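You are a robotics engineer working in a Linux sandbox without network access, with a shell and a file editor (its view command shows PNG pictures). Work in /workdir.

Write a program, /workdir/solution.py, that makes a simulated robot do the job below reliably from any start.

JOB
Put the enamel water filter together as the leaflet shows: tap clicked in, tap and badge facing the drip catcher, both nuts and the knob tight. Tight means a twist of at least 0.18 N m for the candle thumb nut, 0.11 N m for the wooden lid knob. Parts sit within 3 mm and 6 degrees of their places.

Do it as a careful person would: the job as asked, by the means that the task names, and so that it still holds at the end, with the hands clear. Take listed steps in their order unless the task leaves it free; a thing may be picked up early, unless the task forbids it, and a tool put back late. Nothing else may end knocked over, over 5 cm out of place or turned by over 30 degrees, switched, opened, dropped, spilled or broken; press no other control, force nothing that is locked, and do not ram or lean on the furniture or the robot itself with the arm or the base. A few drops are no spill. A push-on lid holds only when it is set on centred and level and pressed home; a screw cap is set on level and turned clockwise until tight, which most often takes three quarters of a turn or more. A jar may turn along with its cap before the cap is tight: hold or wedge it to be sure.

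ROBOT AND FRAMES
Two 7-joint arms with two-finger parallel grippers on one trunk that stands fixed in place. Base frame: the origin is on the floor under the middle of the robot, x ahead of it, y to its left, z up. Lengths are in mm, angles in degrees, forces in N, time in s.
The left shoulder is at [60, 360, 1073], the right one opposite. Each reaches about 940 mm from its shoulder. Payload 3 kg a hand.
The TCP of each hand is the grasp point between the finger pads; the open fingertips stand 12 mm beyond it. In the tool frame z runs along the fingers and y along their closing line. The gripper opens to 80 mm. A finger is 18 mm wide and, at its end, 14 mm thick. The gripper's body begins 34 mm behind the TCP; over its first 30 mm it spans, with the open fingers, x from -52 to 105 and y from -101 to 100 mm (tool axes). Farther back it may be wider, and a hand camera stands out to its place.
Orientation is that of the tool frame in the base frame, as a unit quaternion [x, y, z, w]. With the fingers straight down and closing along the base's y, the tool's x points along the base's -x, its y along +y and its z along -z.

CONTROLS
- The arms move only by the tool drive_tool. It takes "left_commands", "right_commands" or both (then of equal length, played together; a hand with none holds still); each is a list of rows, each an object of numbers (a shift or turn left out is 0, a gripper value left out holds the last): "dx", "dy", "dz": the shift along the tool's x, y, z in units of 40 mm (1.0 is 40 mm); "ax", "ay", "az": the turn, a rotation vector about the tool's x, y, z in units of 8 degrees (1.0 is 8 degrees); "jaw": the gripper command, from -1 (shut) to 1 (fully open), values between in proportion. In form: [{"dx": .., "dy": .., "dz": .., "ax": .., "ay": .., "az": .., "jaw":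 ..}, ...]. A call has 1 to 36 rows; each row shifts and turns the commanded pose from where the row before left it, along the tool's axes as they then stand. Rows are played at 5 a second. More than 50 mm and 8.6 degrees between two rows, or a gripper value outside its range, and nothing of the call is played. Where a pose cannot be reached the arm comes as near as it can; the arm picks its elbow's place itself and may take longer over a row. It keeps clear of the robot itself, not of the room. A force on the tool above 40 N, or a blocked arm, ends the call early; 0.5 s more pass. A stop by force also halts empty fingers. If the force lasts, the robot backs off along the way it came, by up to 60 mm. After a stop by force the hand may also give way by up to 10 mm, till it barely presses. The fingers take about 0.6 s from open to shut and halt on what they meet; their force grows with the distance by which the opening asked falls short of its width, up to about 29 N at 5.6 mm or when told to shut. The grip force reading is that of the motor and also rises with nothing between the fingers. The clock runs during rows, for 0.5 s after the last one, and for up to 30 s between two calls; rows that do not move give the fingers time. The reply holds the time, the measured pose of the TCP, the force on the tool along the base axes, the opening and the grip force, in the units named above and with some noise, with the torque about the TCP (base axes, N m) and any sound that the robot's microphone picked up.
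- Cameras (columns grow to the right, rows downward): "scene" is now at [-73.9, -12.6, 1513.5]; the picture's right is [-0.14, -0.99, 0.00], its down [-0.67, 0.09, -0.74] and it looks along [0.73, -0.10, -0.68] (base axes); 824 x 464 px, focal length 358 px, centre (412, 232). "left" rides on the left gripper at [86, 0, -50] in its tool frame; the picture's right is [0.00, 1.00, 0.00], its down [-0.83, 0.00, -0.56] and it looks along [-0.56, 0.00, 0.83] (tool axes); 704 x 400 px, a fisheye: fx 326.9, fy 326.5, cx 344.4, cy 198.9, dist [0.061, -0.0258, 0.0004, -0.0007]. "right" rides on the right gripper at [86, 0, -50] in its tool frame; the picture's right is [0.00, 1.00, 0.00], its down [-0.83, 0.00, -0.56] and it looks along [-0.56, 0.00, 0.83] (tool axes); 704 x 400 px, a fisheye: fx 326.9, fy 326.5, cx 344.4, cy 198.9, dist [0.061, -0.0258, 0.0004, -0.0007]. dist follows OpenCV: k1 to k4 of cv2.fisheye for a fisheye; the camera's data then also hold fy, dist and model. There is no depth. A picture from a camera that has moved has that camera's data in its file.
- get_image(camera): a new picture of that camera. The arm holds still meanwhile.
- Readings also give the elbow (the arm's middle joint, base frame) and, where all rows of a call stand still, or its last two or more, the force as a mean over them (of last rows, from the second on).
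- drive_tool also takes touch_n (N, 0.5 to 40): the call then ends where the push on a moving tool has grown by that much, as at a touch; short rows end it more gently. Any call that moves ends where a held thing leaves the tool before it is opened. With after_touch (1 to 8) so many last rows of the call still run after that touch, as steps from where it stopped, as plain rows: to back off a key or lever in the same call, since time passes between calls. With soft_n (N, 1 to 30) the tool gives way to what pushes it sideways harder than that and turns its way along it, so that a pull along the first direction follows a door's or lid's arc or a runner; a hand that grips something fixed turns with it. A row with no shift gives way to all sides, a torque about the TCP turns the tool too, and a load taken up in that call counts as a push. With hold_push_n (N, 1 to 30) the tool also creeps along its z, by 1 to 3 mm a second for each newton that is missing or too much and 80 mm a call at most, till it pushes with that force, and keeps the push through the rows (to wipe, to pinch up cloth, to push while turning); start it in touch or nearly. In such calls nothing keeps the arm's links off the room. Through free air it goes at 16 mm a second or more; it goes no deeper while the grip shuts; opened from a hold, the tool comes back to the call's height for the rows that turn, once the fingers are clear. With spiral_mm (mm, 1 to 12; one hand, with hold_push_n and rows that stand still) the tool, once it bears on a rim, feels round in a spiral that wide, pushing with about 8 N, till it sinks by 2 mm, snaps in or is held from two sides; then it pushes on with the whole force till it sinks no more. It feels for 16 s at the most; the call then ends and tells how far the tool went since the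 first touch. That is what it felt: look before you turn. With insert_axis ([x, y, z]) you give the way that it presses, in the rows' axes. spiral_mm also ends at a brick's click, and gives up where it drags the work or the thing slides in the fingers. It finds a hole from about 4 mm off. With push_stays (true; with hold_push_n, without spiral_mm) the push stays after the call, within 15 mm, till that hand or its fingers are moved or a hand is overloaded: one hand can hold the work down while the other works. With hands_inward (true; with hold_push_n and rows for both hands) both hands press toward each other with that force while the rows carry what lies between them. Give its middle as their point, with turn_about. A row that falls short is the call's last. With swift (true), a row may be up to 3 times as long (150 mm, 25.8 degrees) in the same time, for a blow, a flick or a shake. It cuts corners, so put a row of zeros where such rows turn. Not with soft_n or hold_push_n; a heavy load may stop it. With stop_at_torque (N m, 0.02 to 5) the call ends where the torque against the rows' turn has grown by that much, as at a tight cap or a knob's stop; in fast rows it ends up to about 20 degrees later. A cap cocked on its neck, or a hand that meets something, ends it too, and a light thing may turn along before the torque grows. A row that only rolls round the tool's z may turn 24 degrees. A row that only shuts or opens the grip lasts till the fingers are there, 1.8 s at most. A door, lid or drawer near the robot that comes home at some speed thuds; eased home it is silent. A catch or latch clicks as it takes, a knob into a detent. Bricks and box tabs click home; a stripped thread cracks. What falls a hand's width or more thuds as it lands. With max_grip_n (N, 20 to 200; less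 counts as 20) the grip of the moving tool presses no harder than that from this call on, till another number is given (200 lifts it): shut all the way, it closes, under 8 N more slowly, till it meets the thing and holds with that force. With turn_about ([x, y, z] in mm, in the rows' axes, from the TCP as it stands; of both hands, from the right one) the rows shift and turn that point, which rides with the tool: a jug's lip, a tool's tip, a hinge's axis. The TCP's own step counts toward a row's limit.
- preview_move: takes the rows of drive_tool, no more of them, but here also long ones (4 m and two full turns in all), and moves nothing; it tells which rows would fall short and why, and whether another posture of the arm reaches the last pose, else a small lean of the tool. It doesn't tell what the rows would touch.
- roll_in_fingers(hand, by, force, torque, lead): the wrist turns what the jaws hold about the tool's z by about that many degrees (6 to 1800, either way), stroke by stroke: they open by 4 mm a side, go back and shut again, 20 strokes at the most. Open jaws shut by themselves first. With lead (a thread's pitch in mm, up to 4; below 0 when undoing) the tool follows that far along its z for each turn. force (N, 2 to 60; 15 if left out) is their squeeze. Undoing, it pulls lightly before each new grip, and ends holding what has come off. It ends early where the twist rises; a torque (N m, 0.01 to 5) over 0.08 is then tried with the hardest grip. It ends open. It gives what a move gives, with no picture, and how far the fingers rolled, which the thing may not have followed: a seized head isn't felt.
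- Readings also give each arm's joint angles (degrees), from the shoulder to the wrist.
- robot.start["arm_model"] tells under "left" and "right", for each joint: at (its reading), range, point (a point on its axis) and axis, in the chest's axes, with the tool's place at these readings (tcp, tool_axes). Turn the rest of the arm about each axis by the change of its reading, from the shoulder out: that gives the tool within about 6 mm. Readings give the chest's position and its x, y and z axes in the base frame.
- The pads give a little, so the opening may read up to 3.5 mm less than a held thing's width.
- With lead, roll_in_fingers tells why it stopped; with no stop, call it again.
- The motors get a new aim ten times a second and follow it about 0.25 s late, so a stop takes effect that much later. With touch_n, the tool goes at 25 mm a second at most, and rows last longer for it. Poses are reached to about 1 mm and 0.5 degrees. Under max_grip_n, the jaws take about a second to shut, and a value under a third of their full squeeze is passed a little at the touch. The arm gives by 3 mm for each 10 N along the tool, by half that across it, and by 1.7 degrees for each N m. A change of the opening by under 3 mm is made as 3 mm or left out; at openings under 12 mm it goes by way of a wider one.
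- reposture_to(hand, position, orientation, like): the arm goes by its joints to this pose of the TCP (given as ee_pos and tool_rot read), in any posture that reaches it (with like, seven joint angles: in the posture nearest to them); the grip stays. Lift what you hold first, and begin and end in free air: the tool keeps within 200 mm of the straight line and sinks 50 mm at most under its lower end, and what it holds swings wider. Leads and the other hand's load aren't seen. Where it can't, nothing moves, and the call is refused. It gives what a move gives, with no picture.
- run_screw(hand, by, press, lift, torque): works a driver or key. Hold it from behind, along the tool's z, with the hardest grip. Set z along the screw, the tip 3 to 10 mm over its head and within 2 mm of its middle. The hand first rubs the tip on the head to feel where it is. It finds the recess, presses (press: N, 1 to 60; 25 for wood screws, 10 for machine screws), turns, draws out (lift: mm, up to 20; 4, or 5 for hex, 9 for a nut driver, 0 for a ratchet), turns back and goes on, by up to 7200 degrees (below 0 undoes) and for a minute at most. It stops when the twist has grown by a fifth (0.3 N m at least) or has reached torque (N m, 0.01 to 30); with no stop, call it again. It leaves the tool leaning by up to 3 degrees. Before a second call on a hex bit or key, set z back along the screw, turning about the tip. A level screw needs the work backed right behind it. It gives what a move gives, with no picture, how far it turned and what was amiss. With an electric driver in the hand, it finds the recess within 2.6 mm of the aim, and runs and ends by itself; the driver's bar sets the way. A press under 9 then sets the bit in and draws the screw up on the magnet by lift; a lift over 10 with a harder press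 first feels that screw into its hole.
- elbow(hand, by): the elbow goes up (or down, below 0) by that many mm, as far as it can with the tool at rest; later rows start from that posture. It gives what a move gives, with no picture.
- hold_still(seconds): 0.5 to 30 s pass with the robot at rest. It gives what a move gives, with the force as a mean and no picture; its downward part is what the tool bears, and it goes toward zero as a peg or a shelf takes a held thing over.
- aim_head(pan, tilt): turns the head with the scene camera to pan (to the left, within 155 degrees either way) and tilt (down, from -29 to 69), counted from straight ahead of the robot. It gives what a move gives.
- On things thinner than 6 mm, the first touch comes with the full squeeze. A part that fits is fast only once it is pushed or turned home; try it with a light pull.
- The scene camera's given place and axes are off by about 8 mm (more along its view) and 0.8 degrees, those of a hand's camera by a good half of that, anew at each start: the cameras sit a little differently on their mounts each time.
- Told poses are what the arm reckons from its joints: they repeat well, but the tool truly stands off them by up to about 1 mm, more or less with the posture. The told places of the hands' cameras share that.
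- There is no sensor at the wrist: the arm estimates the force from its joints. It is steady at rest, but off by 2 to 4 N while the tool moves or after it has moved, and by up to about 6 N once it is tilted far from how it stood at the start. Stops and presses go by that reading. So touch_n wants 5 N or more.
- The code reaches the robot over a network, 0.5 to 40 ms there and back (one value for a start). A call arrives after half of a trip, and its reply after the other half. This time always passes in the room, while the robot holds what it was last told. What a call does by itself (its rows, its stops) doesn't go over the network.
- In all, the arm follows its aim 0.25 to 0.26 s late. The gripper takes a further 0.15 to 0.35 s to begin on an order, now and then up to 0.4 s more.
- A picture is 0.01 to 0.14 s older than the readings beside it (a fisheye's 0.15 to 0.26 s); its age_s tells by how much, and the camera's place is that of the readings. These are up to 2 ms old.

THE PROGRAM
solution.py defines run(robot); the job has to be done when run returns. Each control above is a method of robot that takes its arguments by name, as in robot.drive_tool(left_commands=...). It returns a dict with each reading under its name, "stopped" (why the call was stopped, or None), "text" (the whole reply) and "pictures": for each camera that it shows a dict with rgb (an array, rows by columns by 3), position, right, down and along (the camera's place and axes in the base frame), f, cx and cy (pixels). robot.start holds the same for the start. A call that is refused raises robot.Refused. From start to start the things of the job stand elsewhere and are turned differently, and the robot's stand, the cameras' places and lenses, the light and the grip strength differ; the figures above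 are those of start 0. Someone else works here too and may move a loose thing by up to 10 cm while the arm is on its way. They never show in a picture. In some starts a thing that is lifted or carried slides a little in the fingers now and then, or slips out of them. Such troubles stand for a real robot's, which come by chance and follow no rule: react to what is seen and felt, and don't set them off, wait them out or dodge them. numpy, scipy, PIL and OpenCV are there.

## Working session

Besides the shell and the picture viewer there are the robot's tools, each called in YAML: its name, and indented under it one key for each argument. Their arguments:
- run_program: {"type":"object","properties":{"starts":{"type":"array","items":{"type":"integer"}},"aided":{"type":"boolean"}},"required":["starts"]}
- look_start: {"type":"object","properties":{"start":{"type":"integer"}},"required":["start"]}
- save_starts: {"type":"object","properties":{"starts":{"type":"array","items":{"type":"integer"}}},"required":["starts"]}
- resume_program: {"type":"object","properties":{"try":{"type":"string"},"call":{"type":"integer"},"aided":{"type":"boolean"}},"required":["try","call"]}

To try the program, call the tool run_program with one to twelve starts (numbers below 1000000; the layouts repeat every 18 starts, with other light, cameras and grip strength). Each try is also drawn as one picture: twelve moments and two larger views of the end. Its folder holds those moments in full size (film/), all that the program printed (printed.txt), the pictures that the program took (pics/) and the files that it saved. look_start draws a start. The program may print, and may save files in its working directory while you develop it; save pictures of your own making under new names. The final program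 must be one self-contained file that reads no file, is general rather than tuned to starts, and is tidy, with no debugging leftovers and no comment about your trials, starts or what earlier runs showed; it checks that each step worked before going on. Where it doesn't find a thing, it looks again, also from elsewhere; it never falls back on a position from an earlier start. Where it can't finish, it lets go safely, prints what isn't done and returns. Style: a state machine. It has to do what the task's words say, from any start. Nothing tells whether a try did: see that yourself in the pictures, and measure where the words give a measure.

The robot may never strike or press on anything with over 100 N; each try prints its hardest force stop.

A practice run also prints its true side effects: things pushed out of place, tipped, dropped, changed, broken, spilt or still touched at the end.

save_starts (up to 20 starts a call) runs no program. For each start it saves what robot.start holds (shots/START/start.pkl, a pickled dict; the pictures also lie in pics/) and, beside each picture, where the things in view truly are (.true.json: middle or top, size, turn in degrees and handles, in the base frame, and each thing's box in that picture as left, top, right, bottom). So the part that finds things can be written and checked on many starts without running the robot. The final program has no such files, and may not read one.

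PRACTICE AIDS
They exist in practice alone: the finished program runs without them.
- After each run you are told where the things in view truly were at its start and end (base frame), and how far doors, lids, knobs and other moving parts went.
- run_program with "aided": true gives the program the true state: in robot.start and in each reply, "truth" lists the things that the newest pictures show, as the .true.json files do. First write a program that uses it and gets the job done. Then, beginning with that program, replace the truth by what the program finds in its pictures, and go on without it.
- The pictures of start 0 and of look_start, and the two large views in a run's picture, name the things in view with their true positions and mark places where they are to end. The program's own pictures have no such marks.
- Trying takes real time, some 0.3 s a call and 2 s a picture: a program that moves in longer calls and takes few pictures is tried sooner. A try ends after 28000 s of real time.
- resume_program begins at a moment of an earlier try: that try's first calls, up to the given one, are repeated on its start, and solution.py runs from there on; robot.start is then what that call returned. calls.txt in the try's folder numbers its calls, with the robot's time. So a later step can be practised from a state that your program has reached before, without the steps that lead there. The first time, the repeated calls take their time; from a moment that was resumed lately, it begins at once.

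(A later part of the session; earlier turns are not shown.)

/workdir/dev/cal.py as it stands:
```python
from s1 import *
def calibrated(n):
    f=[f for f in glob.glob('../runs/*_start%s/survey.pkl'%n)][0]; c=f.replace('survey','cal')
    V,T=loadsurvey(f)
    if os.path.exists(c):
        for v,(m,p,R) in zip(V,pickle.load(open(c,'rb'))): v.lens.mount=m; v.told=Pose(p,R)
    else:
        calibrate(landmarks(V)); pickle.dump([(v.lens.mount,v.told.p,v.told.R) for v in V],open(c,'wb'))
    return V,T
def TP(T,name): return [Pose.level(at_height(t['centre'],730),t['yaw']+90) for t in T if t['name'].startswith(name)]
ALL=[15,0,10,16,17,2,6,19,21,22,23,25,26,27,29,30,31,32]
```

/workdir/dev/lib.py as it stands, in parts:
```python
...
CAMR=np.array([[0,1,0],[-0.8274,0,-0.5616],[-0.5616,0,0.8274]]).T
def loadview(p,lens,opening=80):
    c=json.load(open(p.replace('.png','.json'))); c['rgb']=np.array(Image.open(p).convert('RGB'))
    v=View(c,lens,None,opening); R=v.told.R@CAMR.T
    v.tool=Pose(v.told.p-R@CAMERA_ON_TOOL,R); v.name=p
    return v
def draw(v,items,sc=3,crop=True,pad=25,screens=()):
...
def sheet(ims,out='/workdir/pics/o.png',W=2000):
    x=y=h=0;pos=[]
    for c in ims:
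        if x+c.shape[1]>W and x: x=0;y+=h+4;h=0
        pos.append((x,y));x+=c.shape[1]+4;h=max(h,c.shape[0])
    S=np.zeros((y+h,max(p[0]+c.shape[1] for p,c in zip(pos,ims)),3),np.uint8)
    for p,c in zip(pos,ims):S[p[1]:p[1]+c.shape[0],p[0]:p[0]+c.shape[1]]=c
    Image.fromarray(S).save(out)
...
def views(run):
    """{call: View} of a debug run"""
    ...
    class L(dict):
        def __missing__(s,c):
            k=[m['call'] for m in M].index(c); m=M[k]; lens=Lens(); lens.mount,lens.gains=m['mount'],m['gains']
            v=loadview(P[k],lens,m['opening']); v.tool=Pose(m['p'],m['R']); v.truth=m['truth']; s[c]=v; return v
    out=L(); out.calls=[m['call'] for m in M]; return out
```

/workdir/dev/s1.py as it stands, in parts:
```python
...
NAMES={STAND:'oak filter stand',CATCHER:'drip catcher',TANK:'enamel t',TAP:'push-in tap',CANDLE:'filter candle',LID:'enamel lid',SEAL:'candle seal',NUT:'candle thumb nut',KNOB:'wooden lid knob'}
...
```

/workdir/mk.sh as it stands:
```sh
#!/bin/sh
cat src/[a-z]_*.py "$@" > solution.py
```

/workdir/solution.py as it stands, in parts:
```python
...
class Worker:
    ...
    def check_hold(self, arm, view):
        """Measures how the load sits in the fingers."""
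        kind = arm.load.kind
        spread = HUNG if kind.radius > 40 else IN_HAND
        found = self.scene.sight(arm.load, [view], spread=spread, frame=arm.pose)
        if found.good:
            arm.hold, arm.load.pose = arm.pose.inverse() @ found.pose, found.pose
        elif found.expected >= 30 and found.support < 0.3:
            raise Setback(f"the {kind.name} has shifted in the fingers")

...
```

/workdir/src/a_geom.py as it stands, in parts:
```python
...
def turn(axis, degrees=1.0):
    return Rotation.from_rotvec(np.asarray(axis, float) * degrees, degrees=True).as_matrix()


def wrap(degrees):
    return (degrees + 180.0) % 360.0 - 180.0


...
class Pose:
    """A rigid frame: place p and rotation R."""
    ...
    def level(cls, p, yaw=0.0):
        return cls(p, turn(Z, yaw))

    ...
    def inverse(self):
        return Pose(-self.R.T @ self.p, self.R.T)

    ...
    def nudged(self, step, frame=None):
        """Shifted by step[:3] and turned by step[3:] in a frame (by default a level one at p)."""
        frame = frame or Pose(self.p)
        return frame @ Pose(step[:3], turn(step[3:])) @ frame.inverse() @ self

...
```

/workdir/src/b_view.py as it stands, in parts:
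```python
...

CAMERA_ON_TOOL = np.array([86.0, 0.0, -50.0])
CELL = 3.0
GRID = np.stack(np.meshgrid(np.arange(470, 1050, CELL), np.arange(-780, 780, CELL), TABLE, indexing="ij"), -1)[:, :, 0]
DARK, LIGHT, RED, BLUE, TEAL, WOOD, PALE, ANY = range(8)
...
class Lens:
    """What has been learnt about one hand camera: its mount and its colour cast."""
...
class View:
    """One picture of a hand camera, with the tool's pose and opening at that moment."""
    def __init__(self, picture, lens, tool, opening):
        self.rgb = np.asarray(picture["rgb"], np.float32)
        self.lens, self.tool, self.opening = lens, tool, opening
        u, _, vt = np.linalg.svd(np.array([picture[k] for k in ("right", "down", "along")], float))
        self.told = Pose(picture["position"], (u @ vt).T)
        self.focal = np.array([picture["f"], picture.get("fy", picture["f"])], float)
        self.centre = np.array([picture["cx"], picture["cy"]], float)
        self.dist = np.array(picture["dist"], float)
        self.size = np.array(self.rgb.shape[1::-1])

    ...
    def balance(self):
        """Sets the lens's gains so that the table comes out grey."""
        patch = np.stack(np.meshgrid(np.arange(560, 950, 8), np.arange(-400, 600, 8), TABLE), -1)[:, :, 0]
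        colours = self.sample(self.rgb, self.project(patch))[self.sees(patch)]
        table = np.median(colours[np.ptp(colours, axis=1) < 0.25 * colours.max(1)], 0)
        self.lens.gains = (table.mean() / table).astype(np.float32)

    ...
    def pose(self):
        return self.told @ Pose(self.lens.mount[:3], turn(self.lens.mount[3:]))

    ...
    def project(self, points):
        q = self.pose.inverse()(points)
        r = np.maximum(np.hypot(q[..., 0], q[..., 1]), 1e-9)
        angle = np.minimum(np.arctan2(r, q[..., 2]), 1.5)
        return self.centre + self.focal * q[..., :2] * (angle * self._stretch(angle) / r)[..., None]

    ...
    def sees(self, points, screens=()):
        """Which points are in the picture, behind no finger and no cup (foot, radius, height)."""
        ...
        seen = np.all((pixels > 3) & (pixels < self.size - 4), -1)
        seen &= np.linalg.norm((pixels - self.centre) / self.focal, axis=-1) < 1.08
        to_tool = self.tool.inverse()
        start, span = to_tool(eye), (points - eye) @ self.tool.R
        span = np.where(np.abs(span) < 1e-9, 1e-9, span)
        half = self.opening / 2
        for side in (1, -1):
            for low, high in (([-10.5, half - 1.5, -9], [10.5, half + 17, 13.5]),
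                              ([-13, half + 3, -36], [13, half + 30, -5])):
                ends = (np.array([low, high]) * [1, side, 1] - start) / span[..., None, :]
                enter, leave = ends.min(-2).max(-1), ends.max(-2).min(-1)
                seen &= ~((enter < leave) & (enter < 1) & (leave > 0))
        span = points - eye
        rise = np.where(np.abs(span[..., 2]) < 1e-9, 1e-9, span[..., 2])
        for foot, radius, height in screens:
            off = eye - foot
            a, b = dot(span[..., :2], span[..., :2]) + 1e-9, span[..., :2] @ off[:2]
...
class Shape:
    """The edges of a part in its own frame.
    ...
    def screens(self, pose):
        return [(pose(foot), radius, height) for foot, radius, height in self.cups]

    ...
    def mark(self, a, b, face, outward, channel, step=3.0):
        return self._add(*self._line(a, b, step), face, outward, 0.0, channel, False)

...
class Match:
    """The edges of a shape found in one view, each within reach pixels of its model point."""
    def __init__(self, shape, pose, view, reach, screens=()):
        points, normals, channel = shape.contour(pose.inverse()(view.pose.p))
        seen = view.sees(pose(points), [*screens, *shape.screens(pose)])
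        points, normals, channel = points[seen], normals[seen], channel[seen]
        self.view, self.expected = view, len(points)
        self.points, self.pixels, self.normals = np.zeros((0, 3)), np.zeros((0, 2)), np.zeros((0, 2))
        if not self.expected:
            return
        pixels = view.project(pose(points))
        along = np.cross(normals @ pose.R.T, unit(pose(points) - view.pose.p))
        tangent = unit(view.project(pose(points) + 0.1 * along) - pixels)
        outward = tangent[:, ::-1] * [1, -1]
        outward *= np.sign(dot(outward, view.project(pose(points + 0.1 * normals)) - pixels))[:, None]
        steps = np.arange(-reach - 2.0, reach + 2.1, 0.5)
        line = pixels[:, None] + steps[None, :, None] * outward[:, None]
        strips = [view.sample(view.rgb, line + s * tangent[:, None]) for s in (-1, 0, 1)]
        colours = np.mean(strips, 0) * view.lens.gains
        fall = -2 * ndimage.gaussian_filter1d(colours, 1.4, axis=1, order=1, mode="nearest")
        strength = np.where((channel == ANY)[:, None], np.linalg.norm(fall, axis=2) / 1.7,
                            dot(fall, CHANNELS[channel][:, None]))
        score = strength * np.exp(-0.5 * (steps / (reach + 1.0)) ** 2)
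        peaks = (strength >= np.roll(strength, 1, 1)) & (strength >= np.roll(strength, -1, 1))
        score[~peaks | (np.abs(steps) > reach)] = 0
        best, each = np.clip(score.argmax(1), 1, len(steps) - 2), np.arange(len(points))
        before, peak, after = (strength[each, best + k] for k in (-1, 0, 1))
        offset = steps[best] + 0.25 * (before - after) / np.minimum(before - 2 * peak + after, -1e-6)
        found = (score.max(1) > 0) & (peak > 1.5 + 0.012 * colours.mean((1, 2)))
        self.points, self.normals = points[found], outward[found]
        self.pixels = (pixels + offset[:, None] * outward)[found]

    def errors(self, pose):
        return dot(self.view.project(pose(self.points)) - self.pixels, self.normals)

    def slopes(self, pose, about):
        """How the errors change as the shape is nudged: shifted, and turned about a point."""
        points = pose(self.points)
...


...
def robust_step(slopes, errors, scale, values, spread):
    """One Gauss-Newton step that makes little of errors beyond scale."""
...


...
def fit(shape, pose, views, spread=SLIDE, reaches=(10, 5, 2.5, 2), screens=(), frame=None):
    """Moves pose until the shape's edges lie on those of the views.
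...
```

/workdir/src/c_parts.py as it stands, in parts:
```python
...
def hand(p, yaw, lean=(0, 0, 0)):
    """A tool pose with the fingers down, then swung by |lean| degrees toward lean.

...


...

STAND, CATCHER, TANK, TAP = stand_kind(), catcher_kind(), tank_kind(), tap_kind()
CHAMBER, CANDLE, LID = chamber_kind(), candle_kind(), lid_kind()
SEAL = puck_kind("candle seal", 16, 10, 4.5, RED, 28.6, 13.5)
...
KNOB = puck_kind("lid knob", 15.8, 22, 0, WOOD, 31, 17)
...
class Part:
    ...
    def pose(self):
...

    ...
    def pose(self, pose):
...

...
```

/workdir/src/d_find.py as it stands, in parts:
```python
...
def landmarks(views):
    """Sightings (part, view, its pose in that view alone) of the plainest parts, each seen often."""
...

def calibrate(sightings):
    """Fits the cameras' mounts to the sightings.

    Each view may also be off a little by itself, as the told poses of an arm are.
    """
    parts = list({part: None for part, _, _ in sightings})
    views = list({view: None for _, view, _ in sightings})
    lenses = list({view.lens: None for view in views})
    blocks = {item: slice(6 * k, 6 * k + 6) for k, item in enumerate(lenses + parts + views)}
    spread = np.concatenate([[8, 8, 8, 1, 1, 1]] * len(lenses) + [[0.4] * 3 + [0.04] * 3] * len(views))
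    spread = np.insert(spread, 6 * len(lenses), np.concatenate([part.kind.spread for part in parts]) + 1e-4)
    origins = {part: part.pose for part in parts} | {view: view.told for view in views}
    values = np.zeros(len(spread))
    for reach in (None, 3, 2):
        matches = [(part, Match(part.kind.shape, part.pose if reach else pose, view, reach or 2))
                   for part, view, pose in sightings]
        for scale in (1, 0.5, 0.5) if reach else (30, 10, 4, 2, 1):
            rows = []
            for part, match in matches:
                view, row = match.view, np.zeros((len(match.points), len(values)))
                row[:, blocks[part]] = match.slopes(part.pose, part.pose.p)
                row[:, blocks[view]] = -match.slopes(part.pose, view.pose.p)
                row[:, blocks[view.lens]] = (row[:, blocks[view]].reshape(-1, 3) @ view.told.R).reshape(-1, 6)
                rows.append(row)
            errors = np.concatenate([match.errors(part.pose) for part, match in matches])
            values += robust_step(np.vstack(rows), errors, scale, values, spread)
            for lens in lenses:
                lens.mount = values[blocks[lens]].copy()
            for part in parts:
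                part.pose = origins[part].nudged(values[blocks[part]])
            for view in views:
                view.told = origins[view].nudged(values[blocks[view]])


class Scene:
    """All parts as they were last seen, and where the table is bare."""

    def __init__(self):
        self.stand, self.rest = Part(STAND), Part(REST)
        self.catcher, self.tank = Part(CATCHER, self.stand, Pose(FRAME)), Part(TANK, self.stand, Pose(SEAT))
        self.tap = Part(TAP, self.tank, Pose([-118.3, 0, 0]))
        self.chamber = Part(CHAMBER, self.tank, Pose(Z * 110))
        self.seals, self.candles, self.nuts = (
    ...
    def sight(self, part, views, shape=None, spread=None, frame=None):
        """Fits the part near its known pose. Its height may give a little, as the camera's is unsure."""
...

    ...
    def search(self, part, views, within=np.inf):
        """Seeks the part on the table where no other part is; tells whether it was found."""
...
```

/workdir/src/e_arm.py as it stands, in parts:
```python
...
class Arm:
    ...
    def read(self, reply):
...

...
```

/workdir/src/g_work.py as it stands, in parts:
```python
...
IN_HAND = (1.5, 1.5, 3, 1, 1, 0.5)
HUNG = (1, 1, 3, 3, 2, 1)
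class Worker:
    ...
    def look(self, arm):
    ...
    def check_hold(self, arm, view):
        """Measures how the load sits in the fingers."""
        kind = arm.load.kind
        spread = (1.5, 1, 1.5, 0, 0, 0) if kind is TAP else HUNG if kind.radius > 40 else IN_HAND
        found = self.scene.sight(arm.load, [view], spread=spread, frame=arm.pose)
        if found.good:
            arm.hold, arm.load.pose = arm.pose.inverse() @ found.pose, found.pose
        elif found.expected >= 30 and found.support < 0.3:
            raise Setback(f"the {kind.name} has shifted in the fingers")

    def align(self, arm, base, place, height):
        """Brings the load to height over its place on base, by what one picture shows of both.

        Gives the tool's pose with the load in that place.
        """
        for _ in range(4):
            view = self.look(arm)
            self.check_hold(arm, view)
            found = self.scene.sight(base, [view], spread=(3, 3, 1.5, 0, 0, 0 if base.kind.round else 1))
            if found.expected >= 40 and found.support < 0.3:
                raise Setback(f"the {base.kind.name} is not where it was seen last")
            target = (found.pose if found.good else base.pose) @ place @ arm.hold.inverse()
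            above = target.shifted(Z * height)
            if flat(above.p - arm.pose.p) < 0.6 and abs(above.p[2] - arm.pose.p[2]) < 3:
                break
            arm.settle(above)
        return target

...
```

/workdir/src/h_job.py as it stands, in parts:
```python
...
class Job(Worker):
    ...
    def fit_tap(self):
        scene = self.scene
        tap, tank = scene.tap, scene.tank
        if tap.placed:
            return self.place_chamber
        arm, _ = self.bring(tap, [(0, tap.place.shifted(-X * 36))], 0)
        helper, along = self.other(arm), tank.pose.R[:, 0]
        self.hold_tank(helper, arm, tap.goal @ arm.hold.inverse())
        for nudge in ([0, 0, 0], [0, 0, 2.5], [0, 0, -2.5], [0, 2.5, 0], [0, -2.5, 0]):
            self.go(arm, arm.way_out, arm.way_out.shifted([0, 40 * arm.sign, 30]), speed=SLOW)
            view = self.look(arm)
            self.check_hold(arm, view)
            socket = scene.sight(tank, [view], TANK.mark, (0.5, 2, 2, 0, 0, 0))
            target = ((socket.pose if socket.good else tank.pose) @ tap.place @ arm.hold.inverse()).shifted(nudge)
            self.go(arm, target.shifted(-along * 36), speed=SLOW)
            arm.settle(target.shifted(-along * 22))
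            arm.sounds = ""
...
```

```bash
cd /workdir && cat > dev/sub.py <<'E'
def sub(f,a,b,n=1):
    f='/workdir/'+f; s=open(f).read(); assert s.count(a)>=1,(f,a); assert n==0 or s.count(a)==n,(f,a,s.count(a)); open(f,'w').write(s.replace(a,b))
E
cd dev && python3 - <<'E'
from sub import sub
sub('src/g_work.py','''        spread = (1.5, 1, 1.5, 0, 0, 0) if kind is TAP else HUNG if kind.radius > 40 else IN_HAND
''','''        spread = HUNG if kind.radius > 40 else IN_HAND
''')
sub('src/h_job.py','''            view = self.look(arm)
            self.check_hold(arm, view)
            socket = scene.sight(tank, [view], TANK.mark''','''            socket = scene.sight(tank, [self.look(arm)], TANK.mark''')
sub('src/h_job.py','([0, 0, 0], [0, 0, 2.5], [0, 0, -2.5], [0, 2.5, 0], [0, -2.5, 0])','([0, 0, 0], [0, 0, 3], [0, 0, -3], [0, 0, 6], [0, 3, 0], [0, -3, 0], [0, 0, 9])')
E
cat > s4.py <<'E'
from cal import *
for n in ALL:
    V,T=calibrated(n); sc=Scene(); used={}
    N=dict(NAMES); N[TANK]='enamel tank'; N[CHAMBER]='enamel top'
    for p in sc.parts:
        k=used[p.kind]=used.get(p.kind,-1)+1; p.pose=TP(T,N[p.kind])[k]
    t=sc.tap.pose; sc.tap.pose=None; ok=sc.search(sc.tap,V); r=sc.sight(sc.tap,V) if ok else None
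    print(n,ok and (sc.tap.pose.p-t.p,round(wrap(sc.tap.pose.yaw-t.yaw),1),r.hits,r.expected,round(r.support,2)))
E
python3 s4.py; cd ..; ./mk.sh dev/debug.py
```

```text
15 (array([-0.16,  1.99,  0.  ]), np.float64(1.7), 164, 224, 0.73)
0 (array([0.74, 0.48, 0.  ]), np.float64(1.1), 313, 404, 0.77)
10 (array([ 1.57, -1.54,  0.  ]), np.float64(-0.6), 283, 353, 0.8)
16 (array([ 2.43, -1.38,  0.  ]), np.float64(-0.2), 263, 322, 0.82)
17 (array([ 0.91, -0.39,  0.  ]), np.float64(-1.1), 255, 315, 0.81)
2 (array([0.42, 0.25, 0.  ]), np.float64(0.5), 309, 384, 0.8)
6 (array([-0.08,  1.63,  0.  ]), np.float64(1.7), 290, 370, 0.78)
19 (array([ 1.22, -0.47,  0.  ]), np.float64(-0.3), 208, 255, 0.82)
21 (array([0.48, 1.21, 0.  ]), np.float64(-0.9), 282, 358, 0.79)
22 (array([ 1.59, -0.18,  0.  ]), np.float64(-0.6), 236, 326, 0.72)
23 (array([2.6, 0.6, 0. ]), np.float64(-0.0), 219, 264, 0.83)
25 (array([0.61, 1.41, 0.  ]), np.float64(-0.1), 284, 360, 0.79)
26 (array([1.24, 0.92, 0.  ]), np.float64(-0.8), 307, 377, 0.81)
27 (array([ 0.84, -1.1 ,  0.  ]), np.float64(0.1), 254, 341, 0.74)
29 (array([1.77, 0.94, 0.  ]), np.float64(-1.0), 278, 357, 0.78)
30 (array([1.8 , 0.49, 0.  ]), np.float64(1.1), 165, 214, 0.77)
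31 (array([0.47, 0.87, 0.  ]), np.float64(-0.5), 278, 361, 0.77)
32 (array([ 0.02, -0.24,  0.  ]), np.float64(-1.9), 255, 332, 0.77)
```

run_program:
  starts: [3]
  aided: true

```text
start 3: the program ran to its end; ended at 329 s after 195 calls; force stops 0; side effects: wf chamber is still touched; picture: runs/034_start3/film.png
truly, at the start (base frame, mm): oak filter stand middle [749.0, -21.0, 767.0], turned -86.0 degrees; drip catcher middle [644.0, 161.0, 741.0], turned -108.0 degrees; enamel tank middle [867.0, 218.0, 790.0], turned -79.0 degrees; enamel top chamber middle [886.0, -240.0, 790.0], turned -1.0 degrees; candle seal middle [680.0, -347.0, 735.0], turned 58.0 degrees; filter candle middle [733.0, -210.0, 766.0], turned -129.0 degrees; candle seal middle [753.0, -481.0, 735.0], turned 164.0 degrees; filter candle middle [592.0, -249.0, 766.0], turned 36.0 degrees; enamel lid middle [799.0, 433.0, 755.0], turned 178.0 degrees; push-in tap middle [682.0, 292.0, 772.0], turned -95.0 degrees; candle thumb nut middle [619.0, -171.0, 737.0], turned -117.0 degrees; candle thumb nut middle [626.0, -448.0, 737.0], turned 77.0 degrees; wooden lid knob middle [755.0, -311.0, 741.0], turned 12.0 degrees; tap rest middle [674.0, 293.0, 742.0], turned -95.0 degrees
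truly, at the end (base frame, mm): oak filter stand middle [666.0, -38.0, 767.0], turned -89.0 degrees; drip catcher middle [562.0, -38.0, 755.0], turned 91.0 degrees; enamel tank middle [707.0, -38.0, 856.0], turned -88.0 degrees; enamel top chamber middle [584.0, -583.0, 1037.0], turned -124.0 degrees; candle seal middle [680.0, -347.0, 735.0], turned 58.0 degrees; filter candle middle [733.0, -210.0, 766.0], turned -129.0 degrees; candle seal middle [753.0, -481.0, 735.0], turned 164.0 degrees; filter candle middle [592.0, -249.0, 766.0], turned 36.0 degrees; enamel lid middle [799.0, 433.0, 755.0], turned 178.0 degrees; push-in tap middle [589.0, -43.0, 837.0], turned -88.0 degrees; candle thumb nut middle [619.0, -171.0, 737.0], turned -117.0 degrees; candle thumb nut middle [626.0, -448.0, 737.0], turned 77.0 degrees; wooden lid knob middle [755.0, -311.0, 741.0], turned 12.0 degrees; tap rest middle [674.0, 293.0, 742.0], turned -95.0 degrees; bean packet middle [728.0, 740.0, 750.0], turned -6.0 degrees
7.3 730.5]  err [-0.1 -0.3  0.5] yaw -0.3
 111  197     see tank 74/82 [706.4 -38.3 796.4] tilt 0.2 err [-0.7 -0.2  0.4] yaw -0.2
 111  197    confirm tank True
 111  197     yaw tank True 1.7 err [-0.6 -0.3  0. ] yaw -0.3
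 111  197 == fit_tap
 111  197   plan tap 2.9 left [670. 293. 774.] yaw -5 lean 20 -> [539. -43. 840.] yaw 2 lean 20
 115  203     see tap 54/74 [685.6 292.3 729.1]  err [ 3.6  0.3 -0.9] yaw -0.7
 120  217   plan tank 0.7 right [767. -96. 896.] yaw 47 lean 0 -> [767. -96. 896.] yaw 47 lean 0
 124  223     see tank 94/99 [706.7 -40.3 797. ]  err [-0.3 -2.3  1. ] yaw -0.3
 128  230     see tank 15/32 [706.3 -40.7 797.6]  err [-0.7 -2.7  1.6] yaw -0.3
 132  236     see tank 31/32 [706.6 -38.7 796.1]  err [-0.4 -0.7  0.1] yaw -0.3
 154  264     heard: snap
 158  268    pushed True [581.5 -42.5 838.3] [-4.8  2.7 -4.5]
 166  281     see stand 108/142 [665.6 -38.4 730.5]  err [-0.4 -0.4  0.5] yaw -0.4
 166  281     see stand 108/142 [665.6 -38.4 730.6]  err [-0.4 -0.4  0.6] yaw -0.4
 166  281     see tank 70/73 [706.5 -38.5 796.7] tilt 0.1 err [-0.5 -0.5  0.7] yaw -0.4
 166  281    confirm tank True
 166  281     see tap 63/94 [590.2 -43.  796.1]  err [1.2 0.  1.1] yaw 2.4
 166  281 == place_tank
 166  281 == fit_tap
 166  281 == place_chamber
 166  281   plan top chamber 0.6 right [ 814. -283.  830.] yaw 119 lean 0 -> [ 662.   32. 1006.] yaw 32 lean 0
 172  293     see top chamber 87/99 [ 887.3 -242.6  730. ]  err [ 1.3 -2.6  0. ] yaw 0.2
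 176  300     see top chamber 16/32 [ 887.8 -243.3  731.1]  err [ 1.8 -3.3  1.1] yaw 0.2
 181  311     see top chamber 15/41 [706.1 -42.2 927.6] tilt 1.9 err [-1.6 -5.2  5.5] yaw 1.2 tilt 2
 181  311     see tank 20/31 [706.9 -39.9 796.6]  err [-0.1 -1.9  0.6] yaw -0.4
 187  317     see top chamber 14/42 [707.8 -41.5 924. ] tilt 0.7 err [ 0.7 -3.8  3. ] yaw 1.6 tilt 2
 187  317     see tank 22/32 [706.6 -40.2 796.5]  err [-0.4 -2.2  0.5] yaw -0.4
 193  322     see top chamber 8/34 [705.2 -37.6 926.5] tilt 1.4 err [-1.3 -1.   5.5] yaw 1.7 tilt 2
place_chamber: the top chamber has shifted in the fingers
 193  322 == recover
recover: there is no free spot for the top chamber
recover: there is no free spot for the top chamber
recover: there is no free spot for the top chamber
recover: there is no free spot for the top chamber
recover: there is no free spot for the top chamber
Not done: top chamber, lid, filter candle, filter candle, lid knob, thumb nut, thumb nut, candle seal, candle seal
 195  329 end; cpu 36 s
```

```bash
cd /workdir/dev && cat >> lib.py <<'E'
def tpose(v,name,kind,k=0):
    t=[t for t in v.truth if t['name'].startswith(name)][k]
    return Pose.level(np.array(t['centre'])-Z*(42 if kind is TAP else kind.height/2),t['yaw']+90)
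E
cat > v7.py <<'E'
from lib import *
V=views('034'); print(V.calls); ims=[]
for c in (92,128,176,181):
    if c not in V.calls: c=min(V.calls,key=lambda k:abs(k-c))
    v=V[c]; it=[(TANK.shape,tpose(v,'enamel tank',TANK))] if c<150 else [(TANK.shape,tpose(v,'enamel top',TANK))]
    ims.append(draw(v,it,sc=1,crop=False)); print(c,v.opening,v.lens.mount)
sheet([cv2.resize(i,None,fx=1.4,fy=1.4) for i in ims],W=2000)
E
python3 v7.py
```

```text
[5, 8, 11, 14, 19, 22, 25, 28, 33, 37, 47, 51, 55, 62, 68, 78, 82, 86, 95, 101, 108, 111, 115, 124, 128, 132, 166, 172, 176, 181, 187, 193]
95 4.3 [-0.86 -0.96  2.65  0.06  0.06  0.24]
128 29.3 [-2.06  6.08 -6.9  -0.36 -0.16  0.2 ]
176 30.0 [-2.06  6.08 -6.9  -0.36 -0.16  0.2 ]
181 4.3 [-2.06  6.08 -6.9  -0.36 -0.16  0.2 ]
```

View /workdir/pics/o.png

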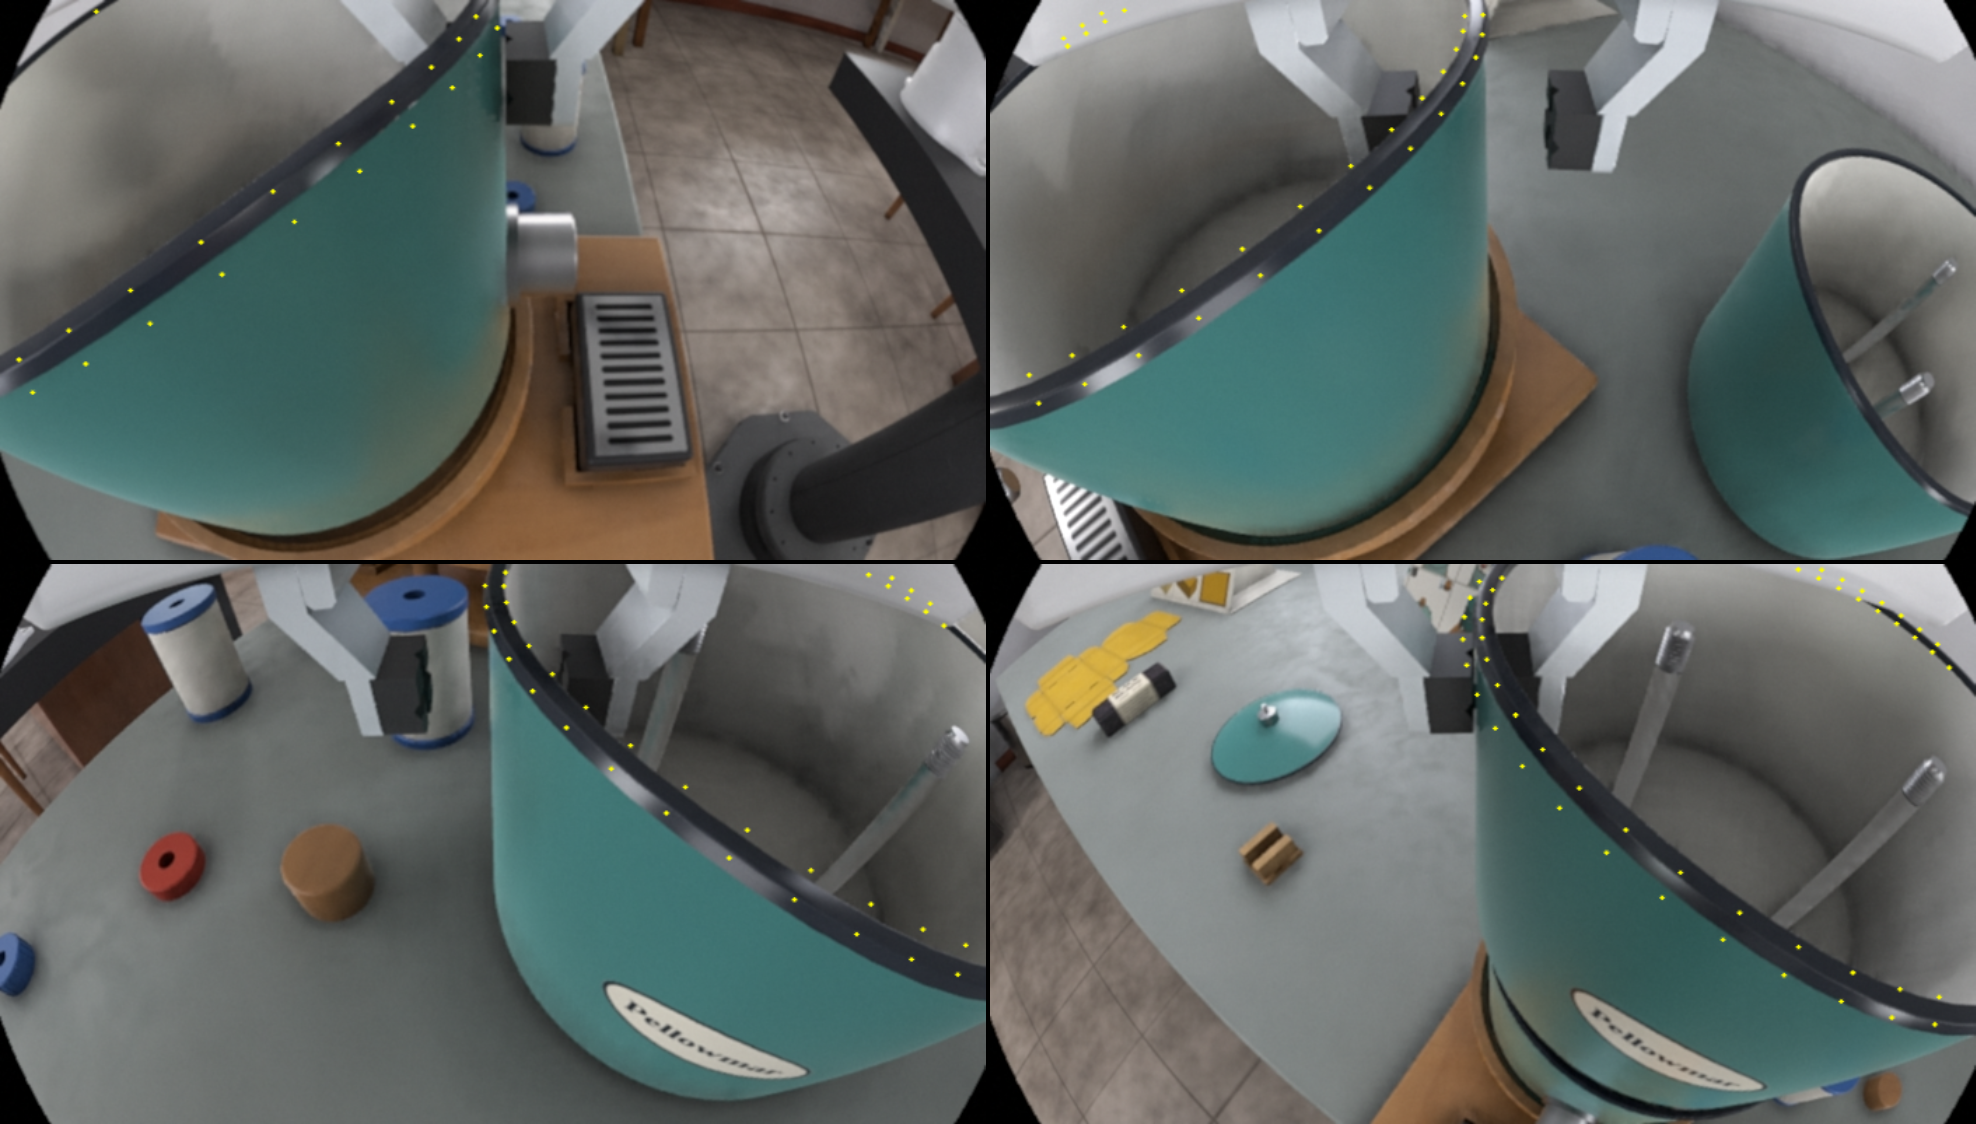

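```bash
cd /workdir/dev && cat > v8.py <<'E'
from cal import *
ims=[]
for n,k in ((15,0),(0,5),(10,2)):
    V,T=calibrated(n); v=V[k]; print(v.opening,v.lens.mount)
    sc=6; im=cv2.resize(v.rgb.astype(np.uint8),None,fx=sc,fy=sc,interpolation=cv2.INTER_CUBIC)
    for s in (1,-1):
        for x in (-9,9):
            for y in (40,48):
                for z in (-6,12):
                    p=v.project(v.tool([x,s*y,z])); cv2.circle(im,tuple(np.round((p+.5)*sc-.5).astype(int)),3,(255,255,0) if x>0 else (255,0,0),-1)
    for s in (1,-1):
        c=v.project(v.tool([0,s*47,0])).astype(int); ims.append(im[(c[1]-50)*sc:(c[1]+45)*sc,(c[0]-50)*sc:(c[0]+50)*sc][::-1,::-1])
sheet(ims,W=1900)
E
python3 v8.py
```

```text
79.9 [ 1.9   4.16 -5.36 -1.02 -0.12  0.53]
80.0 [ 1.77  0.48  4.97 -0.24  0.3  -0.21]
80.1 [ 0.85 -0.04  6.16 -0.28  0.24 -0.21]
```

View /workdir/pics/o.png

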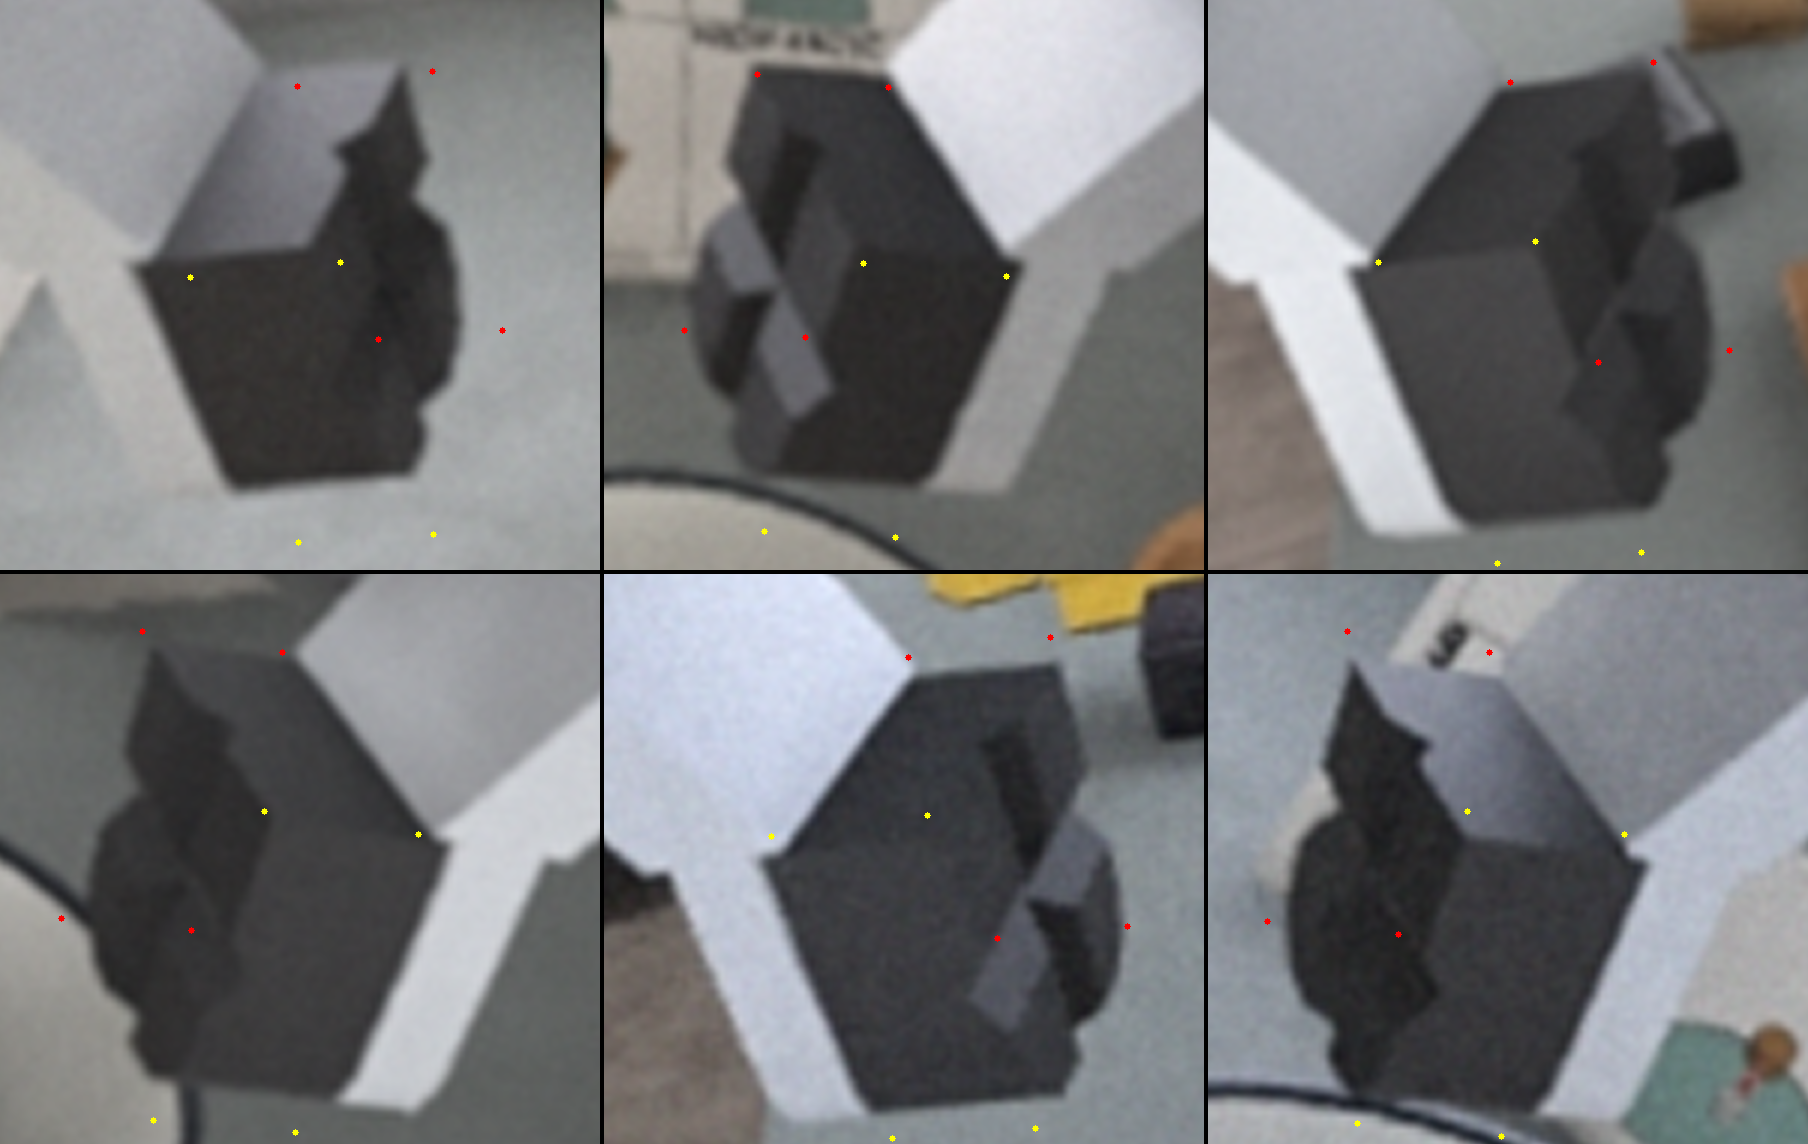

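```bash
cd /workdir/dev && python3 - <<'E'
from sub import sub
sub('src/b_view.py','''        seen = view.sees(pose(points), [*screens, *shape.screens(pose)])
        points, normals, channel = points[seen], normals[seen], channel[seen]
''','''        if pose is not view.tool:
            seen = view.sees(pose(points), [*screens, *shape.screens(pose)])
            points, normals, channel = points[seen], normals[seen], channel[seen]
''')
sub('src/b_view.py','''                              ([-13, half + 3, -36], [13, half + 30, -5])):''','''                              ([-13, half + 3, -36], [13, half + 30, -5]), ([-20, 0, -90], [20, 103, -33])):''')
E
cat > pad.py <<'E'
from cal import *
from scipy.optimize import least_squares
def pads(q,only=None):
    y1,y1b,y2,zt,zb,zt2=q; s=Shape()
    for side in (1,-1):
        F=np.array([1,side,1.])
        E=[([9,y1,-5],[9,y1b,7],X,Y),([-7,y2,zt],[7,y2,zt],-Z,Y),([9,42,zb],[9,48,zb],X,Z),([-9,42,zt2],[-9,47,zt2],-Z,-X)]
        for k,(a,b,f,o) in enumerate(E):
            if only is None or only==k: s.mark(F*a,F*b,f,F*o,DARK,step=1.5)
    return s
VS=[calibrated(n)[0] for n in ALL]; C=[V[k:k+4] for V in VS for k in (0,4)]
q=np.array([49.5,49.5,48.5,-6.5,8.5,-6.5])
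for it in range(4):
    off=[]; res=[[] for _ in range(4)]; pos=[]
    for V in C:
        # per camera: shift of the pads in the tool frame
        d=np.zeros(3)
        for reach in (10,5,3,2):
            M=[]
            for v in V:
                v.t0=getattr(v,'t0',None) or v.told@Pose(CAMERA_ON_TOOL,CAMR).inverse()
                v.tool=v.t0@Pose(d); M.append(Match(pads(q),v.tool,v,reach))
            for sc in (reach,reach/2,reach/4):
                S=np.vstack([m.slopes(m.view.t0@Pose(d),0*Z)[:,:3]@m.view.t0.R for m in M]); e=np.concatenate([m.errors(m.view.t0@Pose(d)) for m in M])
                d+=robust_step(S,e,sc,d,[5,5,5])
        off.append(d)
        for k in range(4):
            for v in V:
                v.tool=v.t0@Pose(d); m=Match(pads(q,k),v.tool,v,3); res[k]+=list(zip(m.errors(v.tool),m.points[:,2],m.points[:,0]))
    off=np.array(off); R=[np.array(r) for r in res]
    e=[np.median(R[0][R[0][:,1]<0,0]),np.median(R[0][R[0][:,1]>2,0])]+[np.median(r[:,0]) for r in R[1:]]
    print(q,'off',off.mean(0),off.std(0),'res',np.array(e),'mad',np.array([np.median(np.abs(r[:,0]-np.median(r[:,0]))) for r in R]),[len(r) for r in R])
    q+=np.array([-e[0]/2.6,-e[1]/2.6,-e[2]/2.6,0,-e[3]/2.4,e[4]/2.4])
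E
python3 pad.py
```

```text
[49.5 49.5 48.5 -6.5  8.5 -6.5] off [-0.3   0.47  0.87] [0.63 0.57 0.73] res [ 0.05  0.23 -0.14 -0.2   0.36] mad [0.12 0.1  0.24 0.19] [2304, 2592, 1149, 736]
[49.48 49.41 48.55 -6.5   8.58 -6.35] off [-0.29  0.47  0.86] [0.63 0.57 0.73] res [-0.02  0.03  0.01 -0.01 -0.02] mad [0.11 0.1  0.24 0.17] [2304, 2592, 1149, 731]
[49.49 49.4  48.55 -6.5   8.59 -6.36] off [-0.29  0.47  0.86] [0.63 0.57 0.73] res [-0.    0.02  0.    0.   -0.  ] mad [0.11 0.1  0.24 0.17] [2304, 2592, 1149, 732]
[49.49 49.39 48.55 -6.5   8.59 -6.36] off [-0.29  0.47  0.86] [0.63 0.57 0.73] res [ 0.    0.01  0.    0.   -0.  ] mad [0.11 0.1  0.24 0.18] [2304, 2592, 1149, 732]
```

```bash
cd /workdir/dev && python3 - <<'E'
from sub import sub
sub('src/b_view.py','''        self.told = Pose(picture["position"], (u @ vt).T)
''','''        self.seat = tool.inverse() @ Pose(picture["position"], (u @ vt).T)
''')
sub('src/b_view.py','''        return self.told @ Pose(self.lens.mount[:3], turn(self.lens.mount[3:]))''','''        return self.tool @ self.seat @ Pose(self.lens.mount[:3], turn(self.lens.mount[3:]))''')
sub('src/b_view.py','''CAMERA_ON_TOOL = np.array([86.0, 0.0, -50.0])
''','')
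sub('src/c_parts.py','''STAND, CATCHER, TANK, TAP = ''','''def open_pads():
    """The edges of the black finger pads, in the frame of a fully open hand."""
    shape = Shape()
    for side in (np.array([1, 1, 1]), np.array([1, -1, 1])):
        for a, b, face, outward in (([8.7, 49.5, -4.1], [8.7, 49.4, 7.9], X, Y),
                                    ([-7.3, 48.55, -5.65], [6.7, 48.55, -5.65], -Z, Y),
                                    ([8.7, 42, 9.45], [8.7, 48, 9.45], X, Z),
                                    ([-9.3, 42, -5.5], [-9.3, 47, -5.5], -Z, -X)):
            shape.mark(side * a, side * b, face, side * outward, DARK, step=2)
    return shape


PADS = open_pads()
STAND, CATCHER, TANK, TAP = ''')
s=open('../src/d_find.py').read(); a=s.index('def calibrate'); b=s.index('class Scene')
s=s[:a]+'''def calibrate(sightings):
    """Fits the cameras' mounts to the sightings and to the hands' own open pads.

    Each view may also be off a little by itself, as the told poses of an arm are.
    """
    parts = list({part: None for part, _, _ in sightings})
    views = list({view: None for _, view, _ in sightings})
    lenses = list({view.lens: None for view in views})
    blocks = {item: slice(6 * k, 6 * k + 6) for k, item in enumerate(lenses + parts + views)}
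    spread = np.concatenate([[8, 8, 8, 1, 1, 1]] * len(lenses) + [[0.4] * 3 + [0.04] * 3] * len(views))
    spread = np.insert(spread, 6 * len(lenses), np.concatenate([part.kind.spread for part in parts]) + 1e-4)
    origins = {part: part.pose for part in parts} | {view: view.tool for view in views}
    values = np.zeros(len(spread))

    def equations(part, match):
        view, rows = match.view, np.zeros((len(match.points), len(values)))
        pose = part.pose if part else view.tool
        rows[:, blocks[view.lens]] = -(match.slopes(pose, view.pose.p).reshape(-1, 3) @ view.pose.R).reshape(-1, 6)
        if part:
            rows[:, blocks[part]] = match.slopes(pose, pose.p)
            rows[:, blocks[view]] = -match.slopes(pose, view.tool.p)
        return np.c_[rows, match.errors(pose)]

    for reach in (None, 5, 3, 2):
        matches = [(part, Match(part.kind.shape, part.pose if reach else pose, view, reach or 2))
                   for part, view, pose in sightings]
        matches += [(None, Match(PADS, view.tool, view, 2 * reach)) for view in views if reach]
        for scale in (reach, reach / 3, 0.5) if reach else (30, 10, 4, 2, 1):
            rows = np.vstack([equations(part, match) for part, match in matches])
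            values += robust_step(rows[:, :-1], rows[:, -1], scale, values, spread)
            for lens in lenses:
                lens.mount = values[blocks[lens]].copy()
            for part in parts:
                part.pose = origins[part].nudged(values[blocks[part]])
            for view in views:
                view.tool = origins[view].nudged(values[blocks[view]])


'''+s[b:]
open('../src/d_find.py','w').write(s)
sub('dev/lib.py','''    v=View(c,lens,None,opening); R=v.told.R@CAMR.T
    v.tool=Pose(v.told.p-R@CAMERA_ON_TOOL,R); v.name=p
''','''    if tool is None:
        u,_,vt=np.linalg.svd(np.array([c[k] for k in ("right","down","along")])); R=(u@vt).T@CAMR.T; tool=Pose(c['position']-R@[86,0,-50],R)
    v=View(c,lens,tool,opening); v.name=p
''')
sub('dev/lib.py','def loadview(p,lens,opening=80):','def loadview(p,lens,opening=80,tool=None):')
sub('dev/lib.py',"v=loadview(P[k],lens,m['opening']); v.tool=Pose(m['p'],m['R']);","v=loadview(P[k],lens,m['opening'],Pose(m['p'],m['R'])); v.side=m['side'];")
sub('dev/cal.py','v.told=Pose(p,R)','v.tool=Pose(p,R)'); sub('dev/cal.py','v.told.p,v.told.R','v.tool.p,v.tool.R'); sub('dev/cal.py',"'cal')","'cal2')")
E
cat > v9.py <<'E'
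from lib import *
import time
V=views('034'); L={'left':Lens(),'right':Lens()}
old={c:V[c].lens.mount for c in V.calls}
for c in V.calls: V[c].lens=L[V[c].side]
S=[V[c] for c in V.calls[:8]]; S[3].balance(); S[7].balance(); t=time.time()
calibrate(landmarks(S)); print(time.time()-t,{k:l.mount for k,l in L.items()},old[33],old[124])
for v in S: m=Match(PADS,v.tool,v,3); print(np.median(np.abs(m.errors(v.tool))).round(2),end=' ')
print()
for c,name,kind in ((33,'oak',STAND),(37,'oak',STAND),(51,'drip',CATCHER),(55,'drip',CATCHER),(82,'enamel tank',TANK),(86,'enamel tank',TANK),(124,'enamel tank',TANK),(128,'enamel tank',TANK),(172,'enamel top',CHAMBER),(176,'enamel top',CHAMBER),(172,'wooden',KNOB),(176,'wooden',KNOB),(176,'candle seal',SEAL)):
    v=V[c]; p=tpose(v,name,kind); r=fit(kind.shape,p,[v],(10,10,1.5,0,0,0 if kind.round else 10),(12,6,3,2)); print(c,v.side,name,r.hits,r.expected,r.pose.p-p.p)
E
python3 v9.py
```

```text
5.249125957489014 {'left': array([-1.48, -0.51,  2.95,  0.11,  0.11,  0.23]), 'right': array([-1.63,  7.27, -6.36, -0.23, -0.18,  0.2 ])} [-0.86 -0.96  2.65  0.06  0.06  0.24] [-2.06  6.08 -6.9  -0.36 -0.16  0.2 ]
0.16 1.76 2.23 0.15 0.31 0.72 1.53 0.33 
33 left oak 91 93 [-0.21 -0.49  0.18]
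37 left oak 59 63 [ 0.35 -0.31  0.27]
51 left drip 103 112 [-0.44  0.47  0.2 ]
55 left drip 105 112 [-0.59  0.49  0.03]
82 left enamel tank 90 99 [-1.38 -0.69  0.26]
86 left enamel tank 17 18 [-1.22 -0.51  0.69]
124 right enamel tank 92 98 [ 0.06 -1.25  1.  ]
128 right enamel tank 15 26 [-0.12 -1.42  1.66]
172 right enamel top 86 100 [ 0.51 -1.83  0.05]
176 right enamel top 17 28 [ 0.82 -2.31  1.13]
172 right wooden 48 48 [ 0.73 -2.19  0.92]
176 right wooden 48 48 [ 1.17 -2.26  0.94]
176 right candle seal 60 60 [-0.85 -1.67  0.14]
```

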